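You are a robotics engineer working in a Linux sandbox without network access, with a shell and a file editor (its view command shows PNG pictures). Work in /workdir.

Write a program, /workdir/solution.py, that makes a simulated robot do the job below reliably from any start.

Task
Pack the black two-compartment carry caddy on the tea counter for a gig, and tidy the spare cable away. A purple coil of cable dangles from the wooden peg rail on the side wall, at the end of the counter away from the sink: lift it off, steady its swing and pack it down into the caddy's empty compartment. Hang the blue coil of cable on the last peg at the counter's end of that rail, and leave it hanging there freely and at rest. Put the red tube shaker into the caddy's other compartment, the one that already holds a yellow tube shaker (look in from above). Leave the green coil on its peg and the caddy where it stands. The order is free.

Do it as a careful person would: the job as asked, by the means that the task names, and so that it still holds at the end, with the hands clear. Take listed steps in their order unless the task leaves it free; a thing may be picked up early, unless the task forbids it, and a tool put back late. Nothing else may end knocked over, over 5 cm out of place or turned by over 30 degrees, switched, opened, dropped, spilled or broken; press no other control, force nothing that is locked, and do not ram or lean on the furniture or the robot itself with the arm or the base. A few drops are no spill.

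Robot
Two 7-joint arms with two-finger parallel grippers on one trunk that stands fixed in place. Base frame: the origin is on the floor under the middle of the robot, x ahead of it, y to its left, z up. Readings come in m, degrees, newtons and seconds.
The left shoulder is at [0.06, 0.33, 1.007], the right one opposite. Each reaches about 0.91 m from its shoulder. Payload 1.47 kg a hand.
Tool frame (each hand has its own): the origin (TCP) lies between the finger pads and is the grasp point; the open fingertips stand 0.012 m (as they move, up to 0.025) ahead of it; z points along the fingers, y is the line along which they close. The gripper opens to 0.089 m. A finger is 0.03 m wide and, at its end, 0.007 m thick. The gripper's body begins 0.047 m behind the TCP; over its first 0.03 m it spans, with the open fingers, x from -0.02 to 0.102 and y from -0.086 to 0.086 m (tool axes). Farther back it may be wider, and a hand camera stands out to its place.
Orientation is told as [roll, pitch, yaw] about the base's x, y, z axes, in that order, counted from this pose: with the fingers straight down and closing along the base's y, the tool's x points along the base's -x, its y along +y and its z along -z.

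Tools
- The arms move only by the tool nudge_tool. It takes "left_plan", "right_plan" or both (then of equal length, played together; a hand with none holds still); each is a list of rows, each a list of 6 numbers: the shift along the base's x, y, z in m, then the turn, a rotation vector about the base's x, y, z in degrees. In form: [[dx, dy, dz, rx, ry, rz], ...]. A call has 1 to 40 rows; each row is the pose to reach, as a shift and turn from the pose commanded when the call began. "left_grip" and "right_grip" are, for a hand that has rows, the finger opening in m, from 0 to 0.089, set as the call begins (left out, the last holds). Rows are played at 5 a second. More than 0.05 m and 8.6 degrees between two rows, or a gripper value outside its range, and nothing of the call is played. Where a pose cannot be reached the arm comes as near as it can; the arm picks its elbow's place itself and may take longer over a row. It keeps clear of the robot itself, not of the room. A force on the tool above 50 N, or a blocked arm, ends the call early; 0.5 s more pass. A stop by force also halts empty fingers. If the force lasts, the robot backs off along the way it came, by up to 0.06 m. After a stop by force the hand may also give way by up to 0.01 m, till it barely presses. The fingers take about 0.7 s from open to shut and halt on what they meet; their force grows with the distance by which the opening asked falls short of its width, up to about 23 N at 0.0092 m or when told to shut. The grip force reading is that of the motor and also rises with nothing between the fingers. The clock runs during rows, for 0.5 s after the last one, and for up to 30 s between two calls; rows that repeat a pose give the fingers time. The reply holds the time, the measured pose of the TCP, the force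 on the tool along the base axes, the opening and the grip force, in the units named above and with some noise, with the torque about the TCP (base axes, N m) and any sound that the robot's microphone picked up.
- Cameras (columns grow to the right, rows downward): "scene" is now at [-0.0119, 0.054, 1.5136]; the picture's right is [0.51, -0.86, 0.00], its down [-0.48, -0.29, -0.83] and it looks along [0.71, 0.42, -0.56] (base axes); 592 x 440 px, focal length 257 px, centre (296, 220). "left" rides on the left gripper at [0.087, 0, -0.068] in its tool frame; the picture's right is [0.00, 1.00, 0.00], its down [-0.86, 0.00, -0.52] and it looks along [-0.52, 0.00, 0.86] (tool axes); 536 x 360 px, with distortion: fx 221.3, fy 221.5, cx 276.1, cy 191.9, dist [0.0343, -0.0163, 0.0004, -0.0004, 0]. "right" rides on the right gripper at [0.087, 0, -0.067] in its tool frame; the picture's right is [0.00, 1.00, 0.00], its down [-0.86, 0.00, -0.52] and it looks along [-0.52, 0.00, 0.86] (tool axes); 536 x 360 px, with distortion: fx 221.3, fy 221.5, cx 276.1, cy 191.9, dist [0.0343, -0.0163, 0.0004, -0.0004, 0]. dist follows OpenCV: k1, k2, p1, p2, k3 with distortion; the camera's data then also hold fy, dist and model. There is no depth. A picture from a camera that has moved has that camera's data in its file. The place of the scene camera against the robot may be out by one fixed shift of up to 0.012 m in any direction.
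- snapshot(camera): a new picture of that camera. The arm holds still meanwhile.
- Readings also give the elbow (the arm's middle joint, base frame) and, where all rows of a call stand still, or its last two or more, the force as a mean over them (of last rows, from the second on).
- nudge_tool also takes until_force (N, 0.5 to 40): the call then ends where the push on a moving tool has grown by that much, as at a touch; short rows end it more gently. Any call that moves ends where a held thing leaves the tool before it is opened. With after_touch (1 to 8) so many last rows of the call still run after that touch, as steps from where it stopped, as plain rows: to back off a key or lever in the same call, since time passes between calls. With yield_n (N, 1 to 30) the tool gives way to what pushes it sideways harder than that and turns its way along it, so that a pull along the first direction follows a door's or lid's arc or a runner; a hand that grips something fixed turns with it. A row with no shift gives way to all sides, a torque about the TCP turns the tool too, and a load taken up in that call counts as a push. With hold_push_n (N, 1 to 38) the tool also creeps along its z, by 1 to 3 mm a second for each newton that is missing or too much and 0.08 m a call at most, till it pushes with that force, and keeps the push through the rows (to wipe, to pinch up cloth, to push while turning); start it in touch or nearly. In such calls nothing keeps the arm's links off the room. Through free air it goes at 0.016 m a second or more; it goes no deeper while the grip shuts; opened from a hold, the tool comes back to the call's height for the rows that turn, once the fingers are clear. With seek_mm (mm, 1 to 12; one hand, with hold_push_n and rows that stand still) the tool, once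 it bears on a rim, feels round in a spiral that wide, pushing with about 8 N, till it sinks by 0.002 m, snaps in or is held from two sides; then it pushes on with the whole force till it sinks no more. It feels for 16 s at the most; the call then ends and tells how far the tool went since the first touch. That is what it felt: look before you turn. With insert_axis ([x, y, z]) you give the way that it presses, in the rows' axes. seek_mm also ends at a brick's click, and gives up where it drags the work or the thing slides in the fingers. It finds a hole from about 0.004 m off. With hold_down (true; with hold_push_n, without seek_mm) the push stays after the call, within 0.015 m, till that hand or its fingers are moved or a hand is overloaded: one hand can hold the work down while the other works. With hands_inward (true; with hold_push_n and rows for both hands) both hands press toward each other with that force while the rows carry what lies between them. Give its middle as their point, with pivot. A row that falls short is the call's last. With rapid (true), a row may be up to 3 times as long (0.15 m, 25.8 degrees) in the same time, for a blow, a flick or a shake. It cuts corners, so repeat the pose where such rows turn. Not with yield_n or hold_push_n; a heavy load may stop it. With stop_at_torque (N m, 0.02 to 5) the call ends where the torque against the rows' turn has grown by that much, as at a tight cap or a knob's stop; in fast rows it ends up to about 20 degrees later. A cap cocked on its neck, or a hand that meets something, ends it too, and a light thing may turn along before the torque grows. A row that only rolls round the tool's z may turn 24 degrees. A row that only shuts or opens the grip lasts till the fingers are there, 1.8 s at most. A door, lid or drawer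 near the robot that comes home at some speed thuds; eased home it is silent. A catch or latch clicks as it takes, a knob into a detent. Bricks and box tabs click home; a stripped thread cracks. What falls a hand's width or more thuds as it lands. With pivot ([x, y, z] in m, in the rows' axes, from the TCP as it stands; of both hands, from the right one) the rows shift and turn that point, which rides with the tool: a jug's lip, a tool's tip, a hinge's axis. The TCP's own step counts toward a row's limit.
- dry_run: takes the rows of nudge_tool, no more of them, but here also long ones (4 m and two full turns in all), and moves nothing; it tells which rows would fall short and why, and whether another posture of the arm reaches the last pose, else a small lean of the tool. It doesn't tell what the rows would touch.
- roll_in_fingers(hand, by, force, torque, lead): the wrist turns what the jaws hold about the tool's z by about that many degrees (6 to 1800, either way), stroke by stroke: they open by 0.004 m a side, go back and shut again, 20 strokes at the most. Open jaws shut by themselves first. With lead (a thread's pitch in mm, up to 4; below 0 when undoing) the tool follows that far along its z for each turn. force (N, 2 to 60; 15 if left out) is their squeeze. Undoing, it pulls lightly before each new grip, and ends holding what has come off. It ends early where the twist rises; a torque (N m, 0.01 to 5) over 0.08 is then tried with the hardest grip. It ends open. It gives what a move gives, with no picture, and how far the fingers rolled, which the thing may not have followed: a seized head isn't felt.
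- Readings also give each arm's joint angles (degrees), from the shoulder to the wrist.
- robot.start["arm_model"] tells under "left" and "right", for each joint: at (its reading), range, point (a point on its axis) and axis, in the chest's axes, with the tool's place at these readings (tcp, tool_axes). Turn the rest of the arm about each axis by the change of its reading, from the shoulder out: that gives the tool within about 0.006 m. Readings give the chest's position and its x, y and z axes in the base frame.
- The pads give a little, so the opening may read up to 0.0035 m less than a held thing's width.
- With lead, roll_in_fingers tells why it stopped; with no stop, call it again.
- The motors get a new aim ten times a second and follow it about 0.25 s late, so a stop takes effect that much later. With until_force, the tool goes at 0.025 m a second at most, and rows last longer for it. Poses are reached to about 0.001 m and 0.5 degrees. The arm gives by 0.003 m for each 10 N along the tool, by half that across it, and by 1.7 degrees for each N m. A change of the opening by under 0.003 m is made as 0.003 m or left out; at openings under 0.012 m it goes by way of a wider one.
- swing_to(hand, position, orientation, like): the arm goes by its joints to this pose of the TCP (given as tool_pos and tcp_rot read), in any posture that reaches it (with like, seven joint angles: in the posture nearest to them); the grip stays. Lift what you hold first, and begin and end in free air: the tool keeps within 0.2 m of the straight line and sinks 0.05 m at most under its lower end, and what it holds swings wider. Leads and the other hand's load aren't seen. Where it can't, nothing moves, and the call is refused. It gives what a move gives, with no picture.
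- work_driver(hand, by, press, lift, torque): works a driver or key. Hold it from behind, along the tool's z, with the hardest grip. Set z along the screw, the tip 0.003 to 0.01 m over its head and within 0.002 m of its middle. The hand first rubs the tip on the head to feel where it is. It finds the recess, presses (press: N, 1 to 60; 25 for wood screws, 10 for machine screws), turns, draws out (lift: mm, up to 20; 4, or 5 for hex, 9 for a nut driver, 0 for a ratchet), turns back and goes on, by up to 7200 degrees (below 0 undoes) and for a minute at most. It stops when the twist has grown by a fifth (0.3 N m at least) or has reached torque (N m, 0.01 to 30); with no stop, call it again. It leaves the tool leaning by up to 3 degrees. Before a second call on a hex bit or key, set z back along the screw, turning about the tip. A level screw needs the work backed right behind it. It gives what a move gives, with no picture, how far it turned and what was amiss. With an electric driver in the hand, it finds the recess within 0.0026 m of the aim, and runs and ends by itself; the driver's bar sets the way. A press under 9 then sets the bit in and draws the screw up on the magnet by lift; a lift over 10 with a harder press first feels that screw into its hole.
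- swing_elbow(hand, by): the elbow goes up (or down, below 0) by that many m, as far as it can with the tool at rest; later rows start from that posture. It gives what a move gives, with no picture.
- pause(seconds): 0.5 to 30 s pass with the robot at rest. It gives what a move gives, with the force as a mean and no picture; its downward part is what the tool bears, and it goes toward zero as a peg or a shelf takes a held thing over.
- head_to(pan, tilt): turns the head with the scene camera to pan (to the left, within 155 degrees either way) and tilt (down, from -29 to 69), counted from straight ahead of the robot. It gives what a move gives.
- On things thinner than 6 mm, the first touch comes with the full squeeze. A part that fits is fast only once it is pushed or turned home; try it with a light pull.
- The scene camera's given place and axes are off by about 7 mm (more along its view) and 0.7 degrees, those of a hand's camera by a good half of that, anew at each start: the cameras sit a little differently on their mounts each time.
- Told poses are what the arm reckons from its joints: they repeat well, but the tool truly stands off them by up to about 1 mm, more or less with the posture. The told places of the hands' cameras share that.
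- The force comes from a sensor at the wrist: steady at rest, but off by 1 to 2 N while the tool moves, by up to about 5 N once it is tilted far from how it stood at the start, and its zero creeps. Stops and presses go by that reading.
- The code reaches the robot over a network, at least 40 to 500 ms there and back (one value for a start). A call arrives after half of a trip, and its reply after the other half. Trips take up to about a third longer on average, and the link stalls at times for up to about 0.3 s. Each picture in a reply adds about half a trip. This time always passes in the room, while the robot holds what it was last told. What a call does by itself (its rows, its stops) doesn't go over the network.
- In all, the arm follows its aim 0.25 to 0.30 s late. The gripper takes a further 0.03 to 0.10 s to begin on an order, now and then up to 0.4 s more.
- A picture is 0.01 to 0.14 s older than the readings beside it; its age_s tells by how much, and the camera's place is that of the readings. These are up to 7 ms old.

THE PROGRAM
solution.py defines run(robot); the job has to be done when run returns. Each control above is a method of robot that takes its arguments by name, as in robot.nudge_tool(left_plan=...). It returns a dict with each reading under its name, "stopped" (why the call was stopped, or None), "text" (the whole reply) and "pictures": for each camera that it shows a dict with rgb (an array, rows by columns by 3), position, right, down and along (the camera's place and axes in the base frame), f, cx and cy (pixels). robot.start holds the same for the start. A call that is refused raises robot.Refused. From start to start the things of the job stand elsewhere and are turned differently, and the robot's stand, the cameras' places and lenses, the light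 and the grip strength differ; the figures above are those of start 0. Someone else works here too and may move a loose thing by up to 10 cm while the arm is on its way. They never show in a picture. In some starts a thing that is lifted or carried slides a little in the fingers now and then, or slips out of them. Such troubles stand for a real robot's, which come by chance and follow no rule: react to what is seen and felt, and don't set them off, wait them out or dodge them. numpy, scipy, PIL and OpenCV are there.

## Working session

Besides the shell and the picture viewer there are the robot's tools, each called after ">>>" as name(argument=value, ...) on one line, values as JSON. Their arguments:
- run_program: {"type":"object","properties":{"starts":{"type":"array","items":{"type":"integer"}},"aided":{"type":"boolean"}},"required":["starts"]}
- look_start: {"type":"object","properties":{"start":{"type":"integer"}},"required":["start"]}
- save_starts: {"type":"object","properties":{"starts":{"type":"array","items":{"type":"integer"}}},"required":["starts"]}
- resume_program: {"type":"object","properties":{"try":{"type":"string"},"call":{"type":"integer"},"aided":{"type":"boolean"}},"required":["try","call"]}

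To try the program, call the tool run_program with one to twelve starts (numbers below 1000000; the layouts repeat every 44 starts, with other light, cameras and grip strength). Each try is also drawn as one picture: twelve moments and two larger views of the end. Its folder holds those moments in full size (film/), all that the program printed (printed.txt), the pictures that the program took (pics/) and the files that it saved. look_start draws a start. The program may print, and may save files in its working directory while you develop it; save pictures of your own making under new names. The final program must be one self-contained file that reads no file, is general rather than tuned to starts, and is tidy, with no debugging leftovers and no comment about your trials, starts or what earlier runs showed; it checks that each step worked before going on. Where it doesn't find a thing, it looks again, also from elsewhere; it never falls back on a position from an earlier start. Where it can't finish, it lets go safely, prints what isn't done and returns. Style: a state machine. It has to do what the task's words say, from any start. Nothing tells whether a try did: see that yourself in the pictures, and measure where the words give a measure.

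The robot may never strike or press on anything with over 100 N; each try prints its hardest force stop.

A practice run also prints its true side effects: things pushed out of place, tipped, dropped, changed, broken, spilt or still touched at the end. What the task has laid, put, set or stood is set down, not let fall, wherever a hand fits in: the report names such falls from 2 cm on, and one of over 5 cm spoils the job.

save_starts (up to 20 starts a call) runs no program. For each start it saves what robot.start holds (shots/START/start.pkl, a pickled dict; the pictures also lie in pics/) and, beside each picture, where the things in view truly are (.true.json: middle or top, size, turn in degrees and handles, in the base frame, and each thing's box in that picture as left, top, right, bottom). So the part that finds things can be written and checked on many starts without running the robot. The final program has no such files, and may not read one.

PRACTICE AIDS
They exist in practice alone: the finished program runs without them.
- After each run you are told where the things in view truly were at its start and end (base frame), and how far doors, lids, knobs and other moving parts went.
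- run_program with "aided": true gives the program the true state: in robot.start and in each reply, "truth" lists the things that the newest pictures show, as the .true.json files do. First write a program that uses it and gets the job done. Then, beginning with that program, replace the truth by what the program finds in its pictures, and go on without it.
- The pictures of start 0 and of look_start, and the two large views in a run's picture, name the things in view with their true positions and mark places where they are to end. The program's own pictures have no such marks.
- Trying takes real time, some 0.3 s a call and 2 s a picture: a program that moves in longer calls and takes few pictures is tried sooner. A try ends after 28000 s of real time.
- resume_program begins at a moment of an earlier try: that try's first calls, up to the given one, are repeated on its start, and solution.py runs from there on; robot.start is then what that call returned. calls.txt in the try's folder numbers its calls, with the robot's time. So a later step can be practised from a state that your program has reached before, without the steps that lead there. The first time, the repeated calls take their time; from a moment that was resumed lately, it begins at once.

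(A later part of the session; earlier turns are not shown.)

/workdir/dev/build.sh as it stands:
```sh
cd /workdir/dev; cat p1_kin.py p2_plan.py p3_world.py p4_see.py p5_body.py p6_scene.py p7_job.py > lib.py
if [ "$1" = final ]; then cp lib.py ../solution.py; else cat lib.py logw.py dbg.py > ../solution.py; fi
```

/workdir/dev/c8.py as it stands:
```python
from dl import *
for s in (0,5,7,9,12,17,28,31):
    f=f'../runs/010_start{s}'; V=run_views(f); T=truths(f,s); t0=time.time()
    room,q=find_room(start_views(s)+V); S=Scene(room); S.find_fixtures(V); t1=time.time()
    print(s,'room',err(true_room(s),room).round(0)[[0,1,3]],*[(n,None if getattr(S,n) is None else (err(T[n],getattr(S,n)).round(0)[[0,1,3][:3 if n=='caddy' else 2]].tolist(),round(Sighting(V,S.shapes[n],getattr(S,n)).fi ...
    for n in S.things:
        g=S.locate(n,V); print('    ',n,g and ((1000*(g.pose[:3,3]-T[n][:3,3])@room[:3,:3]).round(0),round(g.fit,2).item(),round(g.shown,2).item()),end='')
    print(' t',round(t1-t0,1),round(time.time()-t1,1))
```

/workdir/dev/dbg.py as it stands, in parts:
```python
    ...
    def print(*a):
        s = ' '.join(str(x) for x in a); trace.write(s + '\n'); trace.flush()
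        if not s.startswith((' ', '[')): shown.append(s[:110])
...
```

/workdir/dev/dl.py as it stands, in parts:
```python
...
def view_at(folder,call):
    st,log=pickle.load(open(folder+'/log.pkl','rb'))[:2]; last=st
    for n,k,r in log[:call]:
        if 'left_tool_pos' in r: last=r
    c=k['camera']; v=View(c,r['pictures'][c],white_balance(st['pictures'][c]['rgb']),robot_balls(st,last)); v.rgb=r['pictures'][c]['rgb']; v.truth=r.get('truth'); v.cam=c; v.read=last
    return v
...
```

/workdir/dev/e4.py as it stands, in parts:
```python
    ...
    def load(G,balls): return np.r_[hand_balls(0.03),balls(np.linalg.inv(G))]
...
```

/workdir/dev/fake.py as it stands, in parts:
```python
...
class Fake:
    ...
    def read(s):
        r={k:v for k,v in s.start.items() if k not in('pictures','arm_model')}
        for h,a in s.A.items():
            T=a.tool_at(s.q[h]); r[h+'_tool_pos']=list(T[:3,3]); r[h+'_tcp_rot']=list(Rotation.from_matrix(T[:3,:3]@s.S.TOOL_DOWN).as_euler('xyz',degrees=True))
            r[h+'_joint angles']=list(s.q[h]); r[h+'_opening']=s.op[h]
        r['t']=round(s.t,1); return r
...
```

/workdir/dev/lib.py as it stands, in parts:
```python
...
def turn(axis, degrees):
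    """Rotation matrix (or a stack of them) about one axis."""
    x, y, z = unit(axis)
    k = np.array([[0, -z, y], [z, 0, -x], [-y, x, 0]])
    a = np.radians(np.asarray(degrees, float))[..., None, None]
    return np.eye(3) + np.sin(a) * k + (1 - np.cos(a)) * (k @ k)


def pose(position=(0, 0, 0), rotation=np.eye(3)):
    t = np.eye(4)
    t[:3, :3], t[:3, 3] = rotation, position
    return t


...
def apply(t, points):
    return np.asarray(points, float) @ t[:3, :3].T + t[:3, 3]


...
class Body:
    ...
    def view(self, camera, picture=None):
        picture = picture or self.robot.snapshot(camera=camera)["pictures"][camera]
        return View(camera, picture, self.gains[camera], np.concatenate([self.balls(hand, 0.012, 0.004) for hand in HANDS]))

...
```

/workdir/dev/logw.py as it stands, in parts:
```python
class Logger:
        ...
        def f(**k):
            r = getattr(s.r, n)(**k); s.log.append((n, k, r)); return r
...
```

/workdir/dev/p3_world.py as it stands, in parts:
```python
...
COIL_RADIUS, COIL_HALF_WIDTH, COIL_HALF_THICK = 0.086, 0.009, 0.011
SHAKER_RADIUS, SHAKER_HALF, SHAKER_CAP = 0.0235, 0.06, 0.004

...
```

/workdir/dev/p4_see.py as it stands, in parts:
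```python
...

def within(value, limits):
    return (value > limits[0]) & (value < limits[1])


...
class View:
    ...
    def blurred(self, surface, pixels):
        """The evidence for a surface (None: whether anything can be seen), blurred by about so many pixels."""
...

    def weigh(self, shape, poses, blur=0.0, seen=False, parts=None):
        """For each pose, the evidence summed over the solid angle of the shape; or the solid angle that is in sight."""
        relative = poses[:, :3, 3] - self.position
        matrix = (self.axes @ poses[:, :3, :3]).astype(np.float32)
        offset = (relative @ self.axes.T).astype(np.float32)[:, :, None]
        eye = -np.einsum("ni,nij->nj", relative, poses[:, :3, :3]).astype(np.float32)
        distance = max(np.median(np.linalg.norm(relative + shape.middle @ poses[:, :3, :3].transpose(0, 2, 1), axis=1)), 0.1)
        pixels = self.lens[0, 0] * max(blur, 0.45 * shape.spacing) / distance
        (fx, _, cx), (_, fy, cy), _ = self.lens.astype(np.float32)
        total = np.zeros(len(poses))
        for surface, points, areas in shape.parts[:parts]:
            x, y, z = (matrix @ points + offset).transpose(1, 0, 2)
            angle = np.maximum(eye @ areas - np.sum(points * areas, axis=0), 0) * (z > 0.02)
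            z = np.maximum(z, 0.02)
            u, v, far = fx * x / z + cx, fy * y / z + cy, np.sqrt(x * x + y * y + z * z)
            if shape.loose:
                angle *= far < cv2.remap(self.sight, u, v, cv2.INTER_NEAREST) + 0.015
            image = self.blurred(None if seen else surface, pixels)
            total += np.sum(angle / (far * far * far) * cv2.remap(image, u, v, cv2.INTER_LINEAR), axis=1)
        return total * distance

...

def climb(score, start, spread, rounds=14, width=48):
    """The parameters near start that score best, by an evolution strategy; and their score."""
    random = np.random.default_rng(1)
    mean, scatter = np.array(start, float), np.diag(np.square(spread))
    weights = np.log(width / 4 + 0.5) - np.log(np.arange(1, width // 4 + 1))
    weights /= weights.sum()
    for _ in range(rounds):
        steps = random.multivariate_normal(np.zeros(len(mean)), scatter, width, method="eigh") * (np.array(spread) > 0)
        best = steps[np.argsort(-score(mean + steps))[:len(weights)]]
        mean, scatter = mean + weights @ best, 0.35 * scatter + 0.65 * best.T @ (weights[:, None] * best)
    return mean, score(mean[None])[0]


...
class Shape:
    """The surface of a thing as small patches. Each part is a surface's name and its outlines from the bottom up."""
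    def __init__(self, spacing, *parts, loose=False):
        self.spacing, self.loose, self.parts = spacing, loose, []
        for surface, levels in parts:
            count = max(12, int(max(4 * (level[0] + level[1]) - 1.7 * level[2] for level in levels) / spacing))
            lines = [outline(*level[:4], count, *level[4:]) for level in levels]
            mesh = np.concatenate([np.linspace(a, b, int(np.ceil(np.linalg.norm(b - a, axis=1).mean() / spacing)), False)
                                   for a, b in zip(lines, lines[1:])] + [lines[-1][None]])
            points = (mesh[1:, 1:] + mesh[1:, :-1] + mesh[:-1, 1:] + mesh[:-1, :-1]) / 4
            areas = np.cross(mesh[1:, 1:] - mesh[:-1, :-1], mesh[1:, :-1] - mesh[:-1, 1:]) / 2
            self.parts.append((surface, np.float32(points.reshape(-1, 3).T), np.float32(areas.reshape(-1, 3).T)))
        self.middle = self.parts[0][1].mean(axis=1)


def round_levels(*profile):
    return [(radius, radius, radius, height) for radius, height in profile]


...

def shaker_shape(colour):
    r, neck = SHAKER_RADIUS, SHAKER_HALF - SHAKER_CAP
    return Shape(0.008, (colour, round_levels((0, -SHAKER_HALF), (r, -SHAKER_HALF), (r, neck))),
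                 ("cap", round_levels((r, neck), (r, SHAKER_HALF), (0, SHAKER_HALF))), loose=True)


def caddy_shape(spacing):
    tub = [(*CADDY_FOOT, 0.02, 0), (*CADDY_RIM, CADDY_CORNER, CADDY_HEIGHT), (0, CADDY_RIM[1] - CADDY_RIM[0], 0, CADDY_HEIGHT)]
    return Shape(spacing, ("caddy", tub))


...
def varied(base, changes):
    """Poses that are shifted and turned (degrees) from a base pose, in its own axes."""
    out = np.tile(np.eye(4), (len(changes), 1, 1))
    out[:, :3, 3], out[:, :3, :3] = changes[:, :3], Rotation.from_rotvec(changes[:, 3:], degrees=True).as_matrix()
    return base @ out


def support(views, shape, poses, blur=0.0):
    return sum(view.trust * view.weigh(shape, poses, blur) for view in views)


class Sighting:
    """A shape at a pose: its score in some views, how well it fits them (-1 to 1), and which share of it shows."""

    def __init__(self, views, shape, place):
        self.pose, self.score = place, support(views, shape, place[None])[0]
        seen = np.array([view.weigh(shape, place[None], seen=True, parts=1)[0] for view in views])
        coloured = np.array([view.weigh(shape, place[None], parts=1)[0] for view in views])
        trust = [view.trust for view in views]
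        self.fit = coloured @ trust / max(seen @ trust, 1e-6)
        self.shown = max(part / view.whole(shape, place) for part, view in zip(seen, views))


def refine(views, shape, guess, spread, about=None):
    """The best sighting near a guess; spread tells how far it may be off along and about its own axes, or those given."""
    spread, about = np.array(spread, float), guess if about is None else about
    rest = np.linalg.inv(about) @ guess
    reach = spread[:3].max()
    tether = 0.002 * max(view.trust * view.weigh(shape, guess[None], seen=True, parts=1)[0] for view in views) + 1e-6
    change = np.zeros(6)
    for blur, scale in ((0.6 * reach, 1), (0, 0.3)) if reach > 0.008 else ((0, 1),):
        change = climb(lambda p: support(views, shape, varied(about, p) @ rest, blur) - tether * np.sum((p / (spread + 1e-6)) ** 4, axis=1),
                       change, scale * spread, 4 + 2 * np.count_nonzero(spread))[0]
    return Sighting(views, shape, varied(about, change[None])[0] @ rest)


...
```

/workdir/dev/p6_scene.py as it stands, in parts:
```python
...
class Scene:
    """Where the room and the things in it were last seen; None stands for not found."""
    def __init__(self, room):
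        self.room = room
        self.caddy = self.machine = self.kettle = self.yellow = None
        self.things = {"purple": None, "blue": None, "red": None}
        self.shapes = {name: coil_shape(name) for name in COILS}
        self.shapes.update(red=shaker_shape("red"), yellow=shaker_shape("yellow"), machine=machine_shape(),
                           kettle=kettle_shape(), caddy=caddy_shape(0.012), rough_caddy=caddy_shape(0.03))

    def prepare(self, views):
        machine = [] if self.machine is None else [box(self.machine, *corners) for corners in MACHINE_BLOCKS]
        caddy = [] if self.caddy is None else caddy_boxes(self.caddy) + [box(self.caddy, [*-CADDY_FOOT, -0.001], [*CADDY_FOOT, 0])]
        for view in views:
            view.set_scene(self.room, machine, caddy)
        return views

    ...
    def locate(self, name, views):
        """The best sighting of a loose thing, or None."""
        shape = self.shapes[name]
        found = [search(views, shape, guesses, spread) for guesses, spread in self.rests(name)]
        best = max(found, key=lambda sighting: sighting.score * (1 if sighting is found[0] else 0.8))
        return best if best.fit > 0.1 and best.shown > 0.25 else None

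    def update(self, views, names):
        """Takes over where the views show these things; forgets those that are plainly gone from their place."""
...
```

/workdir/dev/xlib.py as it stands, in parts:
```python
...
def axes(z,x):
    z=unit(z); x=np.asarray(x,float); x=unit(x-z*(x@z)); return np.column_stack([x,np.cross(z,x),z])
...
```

```bash
cd /workdir/dev && python3 - <<'E'
p=open('p4_see.py').read()
old=p[p.index('    def weigh(self'):p.index('def climb(')]
new='''    def weigh(self, shape, poses, blur=0.0, seen=False):
        """For each pose, the evidence summed over the solid angle of the shape; or the solid angle that is in sight."""
        relative = poses[:, :3, 3] - self.position
        matrix = (self.axes @ poses[:, :3, :3]).astype(np.float32)
        offset = (relative @ self.axes.T).astype(np.float32)[:, :, None]
        eye = -np.einsum("ni,nij->nj", relative, poses[:, :3, :3]).astype(np.float32)
        distance = max(np.median(np.linalg.norm(relative, axis=1)), 0.1)
        pixels = self.lens[0, 0] * max(blur, 0.45 * shape.spacing) / distance
        total = np.zeros(len(poses))
        for surface, points, areas in shape.parts:
            u, v, far = self.project(matrix @ points + offset)
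            facing = (eye @ areas - np.sum(points * areas, axis=0)) / far
            counts = facing > GRAZING * np.linalg.norm(areas, axis=0)
            if shape.loose:
                counts &= far < cv2.remap(self.sight, u, v, cv2.INTER_NEAREST) + 0.015
            image = self.blurred(None if seen else surface, pixels)
            total += np.sum(counts * facing / (far * far) * cv2.remap(image, u, v, cv2.INTER_LINEAR), axis=1)
        return total

    def project(self, points):
        """Columns, rows and distances of sets of points in the camera's axes; what is behind it falls outside."""
        (fx, _, cx), (_, fy, cy), _ = self.lens.astype(np.float32)
        x, y, z = points.transpose(1, 0, 2)
        depth = np.maximum(z, 0.02)
        return np.where(z > 0.02, fx * x / depth + cx, np.float32(-9)), fy * y / depth + cy, np.sqrt(x * x + y * y + depth * depth)

    def whole(self, shape, place):
        """What weigh would give for the shape's solid angle if nothing of it were hidden."""
        eye, angle = apply(np.linalg.inv(place), self.position)[:, None], 1e-9
        for _, points, areas in shape.parts:
            angle += np.sum(np.maximum(np.sum((eye - points) * areas, axis=0), 0) / np.linalg.norm(eye - points, axis=0) ** 3)
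        return angle


'''
p=p.replace(old,new)
p=p.replace("        self.middle = self.parts[0][1].mean(axis=1)\n","")
p=p.replace(", seen=True, parts=1)",", seen=True)").replace("place[None], parts=1)","place[None])")
p=p.replace('''def within(value''','''GRAZING = 0.2               # a surface seen at a smaller cosine mirrors its surroundings


def within(value''')
old=p[p.index('def shaker_shape'):p.index('def caddy_shape')]
p=p.replace(old,'''def shaker_shape(colour, caps):
    r, neck = SHAKER_RADIUS, SHAKER_HALF - SHAKER_CAP
    ends = [("cap", round_levels((0, -SHAKER_HALF), (r, -SHAKER_HALF), (r, -neck))),
            ("cap", round_levels((r, neck), (r, SHAKER_HALF), (0, SHAKER_HALF)))]
    return Shape(0.008, (colour, round_levels((r, -neck), (r, neck))), *ends * caps, loose=True)


''')
old=p[p.index('class Sighting'):p.index('def refine(')]
p=p.replace(old,'''class Sighting:
    """A shape at a pose: its score in some views, how well it fits them (-1 to 1), and which share of it shows."""

    def __init__(self, views, shape, place):
        self.pose, self.score = place, support(views, shape, place[None])[0]
        seen = [view.weigh(shape, place[None], seen=True)[0] for view in views]
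        self.fit = self.score / max(sum(view.trust * part for view, part in zip(views, seen)), 1e-6)
        self.shown = max(part / view.whole(shape, place) for part, view in zip(seen, views))


''')
p+='''

def trace_coil(view, colour, guess):
    """The pose of a held coil whose middle line runs best along its strands; None if it doesn't run along them."""
    strands = cv2.morphologyEx(np.uint8(view.maps[colour] > 0.2), cv2.MORPH_CLOSE, np.ones((7, 7))) | (view.free < 0.5)
    inside = np.minimum(cv2.distanceTransform(strands, cv2.DIST_L2, 5), 400)
    outside = np.minimum(cv2.distanceTransform(1 - strands, cv2.DIST_L2, 5), 400)
    depth = np.float32(inside - outside) / view.lens[0, 0]
    ring = (turn(Z, np.arange(0, 360, 4)) @ (COIL_MIDDLE * X) - COIL_MIDDLE * X).T
    pinch, spread = guess @ pose(COIL_MIDDLE * X), np.array([0.002, 0.002, 0.006, 8, 6, 0])

    def score(changes):
        poses = varied(pinch, changes)
        u, v, far = view.project(np.float32(view.axes @ (poses[:, :3, :3] @ ring + poses[:, :3, 3:] - view.position[:, None])))
        seen = cv2.remap(view.free, u, v, cv2.INTER_LINEAR)
        deep = np.clip(far * cv2.remap(np.float32(depth), u, v, cv2.INTER_LINEAR), -0.03, 0.006)
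        return np.sum(deep * seen, axis=1) / (seen.sum(axis=1) + 3) - 5e-5 * np.sum((changes / (spread + 1e-9)) ** 2, axis=1)

    change, value = climb(score, np.zeros(6), spread, 20)
    return varied(pinch, change[None])[0] @ pose(-COIL_MIDDLE * X) if value > 0.001 else None
'''
open('p4_see.py','w').write(p)
p=open('p3_world.py').read()
p=p.replace("SHAKER_RADIUS, SHAKER_HALF, SHAKER_CAP = 0.0235, 0.06, 0.004","COIL_MIDDLE = 0.083         # radius of the strands' middle line, without the plugs\nSHAKER_RADIUS, SHAKER_HALF, SHAKER_CAP = 0.0235, 0.06, 0.003")
open('p3_world.py','w').write(p)
p=open('p6_scene.py').read()
p=p.replace('red=shaker_shape("red"), yellow=shaker_shape("yellow")','red=shaker_shape("red", True), yellow=shaker_shape("yellow", False)')
open('p6_scene.py','w').write(p)
E
cat > r5.py <<'E'
from dl import *
import glob
from multiprocessing import Pool
def work(f):
    out=[]; st,log,states=pickle.load(open(f+'/log.pkl','rb')); lastkey=None
    for i,(n,k,r) in enumerate(log):
        cur=[s for s in states if s[1]<=i][-1]
        if n=='snapshot' and k['camera']!='scene' and cur[0] in('approach','release','recover','search') and cur[2] and 'truth' in r and cur[2] in sys.argv[1]:
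            v=view_at(f,i+1); name=cur[2]; key=tuple(np.round(v.position,2))
            if key==lastkey: continue
            lastkey=key
            sc=Scene(cur[5]['room']); sc.__dict__.update(cur[5]); sc.prepare([v]); s=sc.locate(name,[v])
            c=[np.array(t['centre']) for t in r['truth'] if t['name']==('tube shaker' if name=='red' else 'coiled cable')]
            if s is None or not c: out.append(f'{f[-10:]} {i+1} {cur[0]} {name} none {len(c)}'); continue
            e=min((s.pose[:3,3]-x for x in c),key=np.linalg.norm)
            out.append(f'{f[-10:]} {i+1} {cur[0]} {name} {np.round(1000*e)} {s.fit:.2f} {s.shown:.2f}')
    return out
with Pool(2) as P:
    for o in P.map(work,sorted(sum([glob.glob('../runs/'+a+'_*') for a in sys.argv[2:]],[]))): print('\n'.join(o))
E
sh build.sh; python3 r5.py red,blue,purple 012; python3 c8.py 2>&1 | tail -40 | cut -c1-200
```

```text
012_start0 14 approach purple [ 1. -2. -0.] 0.45 0.87
012_start0 32 release purple [-4.  1.  1.] 0.63 0.51
012_start0 38 approach blue [-2.  3.  0.] 0.49 0.89
012_start0 55 release blue [ 1.  8. -4.] 0.42 0.87
012_start0 61 approach red [ 2. -1.  0.] 0.67 0.95
012_start0 78 release red [-4.  4.  0.] 0.52 0.96
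012_start0 83 approach red [-3.  3.  0.] 0.48 0.95
012_start0 102 approach red [-3.  3.  0.] 0.50 0.96
012_start0 118 release red [-3.  3.  0.] 0.48 0.95
012_start1 16 approach purple [-2.  5.  2.] 0.37 0.84
012_start1 18 approach purple [-2.  6.  2.] 0.37 0.85
012_start1 36 release purple [-8.  5.  4.] 0.67 0.50
012_start1 47 approach blue [ 2. -3.  0.] 0.53 0.89
012_start1 64 release blue [ 1.  1. -2.] 0.38 0.88
012_start1 69 approach red [-0.  2.  0.] 0.83 0.98
012_start1 71 approach red [0. 1. 0.] 0.83 0.98
012_start1 78 recover red [-5.  5.  0.] 0.80 0.82
012_start1 82 approach red [10. -3.  0.] 0.88 0.70
012_start1 89 approach red [-11.  12.   0.] 0.65 0.60
012_start1 101 recover red none 2
012_start2 17 approach purple [ 1.  6. -2.] 0.44 0.87
012_start2 19 approach purple [ 1.  6. -2.] 0.44 0.86
012_start3 17 approach purple [-3.  2.  3.] 0.38 0.87
012_start3 19 approach purple [-3.  3.  3.] 0.39 0.87
012_start3 39 release purple [-6.  8. -2.] 0.59 0.50
012_start3 44 approach blue [3. 6. 0.] 0.46 0.90
012_start3 46 approach blue [2. 7. 0.] 0.45 0.89
012_start3 65 release blue [-1.  6.  4.] 0.36 0.90
012_start3 71 approach red [ 3. -1.  0.] 0.45 1.00
012_start3 122 recover red [ 3. -1.  0.] 0.45 1.00
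012_start3 126 approach red [ 3. -1.  0.] 0.45 1.00
0 room [-1.  6. -0.] ('caddy', ([3.0, 2.0, -1.0], 0.81)) ('machine', ([1.0, 5.0], 0.64)) ('kettle', ([-9.0, -4.0], 0.61)) ('yellow', ([1.0, -2.0], 0.92))
     purple None     blue (array([1., 3., 0.]), 0.48, 0.98)     red (array([5., 5., 0.]), 0.65, 0.96) t 5.5 4.1
5 room [-4. -2.  0.] ('caddy', ([2.0, 2.0, -1.0], 0.76)) ('machine', ([-6.0, 8.0], 0.7)) ('kettle', ([-14.0, 3.0], 0.77)) ('yellow', ([3.0, -3.0], 0.61))
     purple (array([ 4., -4.,  6.]), 0.4, 0.42)     blue (array([ 2., -1.,  0.]), 0.42, 0.98)     red (array([-1., -1.,  0.]), 0.52, 0.97) t 4.4 4.9
7 room [ -6. -10.   0.] ('caddy', ([-7.0, -8.0, -3.0], 0.75)) ('machine', ([-7.0, -4.0], 0.66)) ('kettle', ([-9.0, -2.0], 0.81)) ('yellow', ([-3.0, -11.0], 0.55))
     purple (array([ 2.,  9., 14.]), 0.4, 0.97)     blue (array([-5., -7.,  0.]), 0.47, 0.97)     red (array([-3., -5.,  0.]), 0.65, 0.97) t 5.7 5.1
9 room [-3.  4.  0.] ('caddy', ([5.0, 8.0, -0.0], 0.84)) ('machine', ([5.0, 5.0], 0.73)) ('kettle', ([7.0, 13.0], 0.81)) ('yellow', ([4.0, -9.0], 0.9))
     purple (array([-14.,  17.,   9.]), 0.55, 0.96)     blue (array([0., 9., 0.]), 0.42, 0.97)     red (array([ 9., 14.,  0.]), 0.67, 1.0) t 6.0 4.5
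12 room [ 1. -0.  0.] ('caddy', ([1.0, -1.0, -1.0], 0.8)) ('machine', ([-15.0, 2.0], 0.56)) ('kettle', ([-13.0, 1.0], 0.83)) ('yellow', ([2.0, -3.0], 0.96))
     purple None     blue (array([ 1., -3.,  0.]), 0.35, 0.97)     red (array([ 1., -2.,  0.]), 0.55, 0.84) t 4.6 5.3
17 room [-4.  1.  0.] ('caddy', ([2.0, 8.0, -1.0], 0.69)) ('machine', ([9.0, 1.0], 0.61)) ('kettle', ([-10.0, -5.0], 0.65)) ('yellow', ([4.0, -7.0], 0.79))
     purple (array([ 4., 11.,  2.]), 0.49, 0.97)     blue (array([5., 1., 0.]), 0.52, 0.97)     red (array([ 6., -1.,  0.]), 0.49, 0.89) t 5.3 4.9
28 room [-3. -5.  1.] ('caddy', ([5.0, -2.0, -1.0], 0.8)) ('machine', ([-6.0, 3.0], 0.68)) ('kettle', ([3.0, 3.0], 0.87)) ('yellow', ([-1.0, -8.0], 0.99))
     purple (array([ 1., -3., -6.]), 0.44, 0.98)     blue (array([0., 1., 0.]), 0.48, 0.98)     red (array([10., -3.,  0.]), 0.48, 0.98) t 6.1 4.4
31 room [ 4. 13. -0.] ('caddy', ([-3.0, 4.0, -1.0], 0.75)) ('machine', ([-5.0, 8.0], 0.58)) ('kettle', ([-7.0, -5.0], 0.5)) ('yellow', ([4.0, 3.0], 0.95))
     purple (array([11., 21., 16.]), 0.48, 0.97)     blue (array([1., 2., 0.]), 0.41, 0.98)     red (array([1., 1., 0.]), 0.64, 0.99) t 5.4 5.1
```

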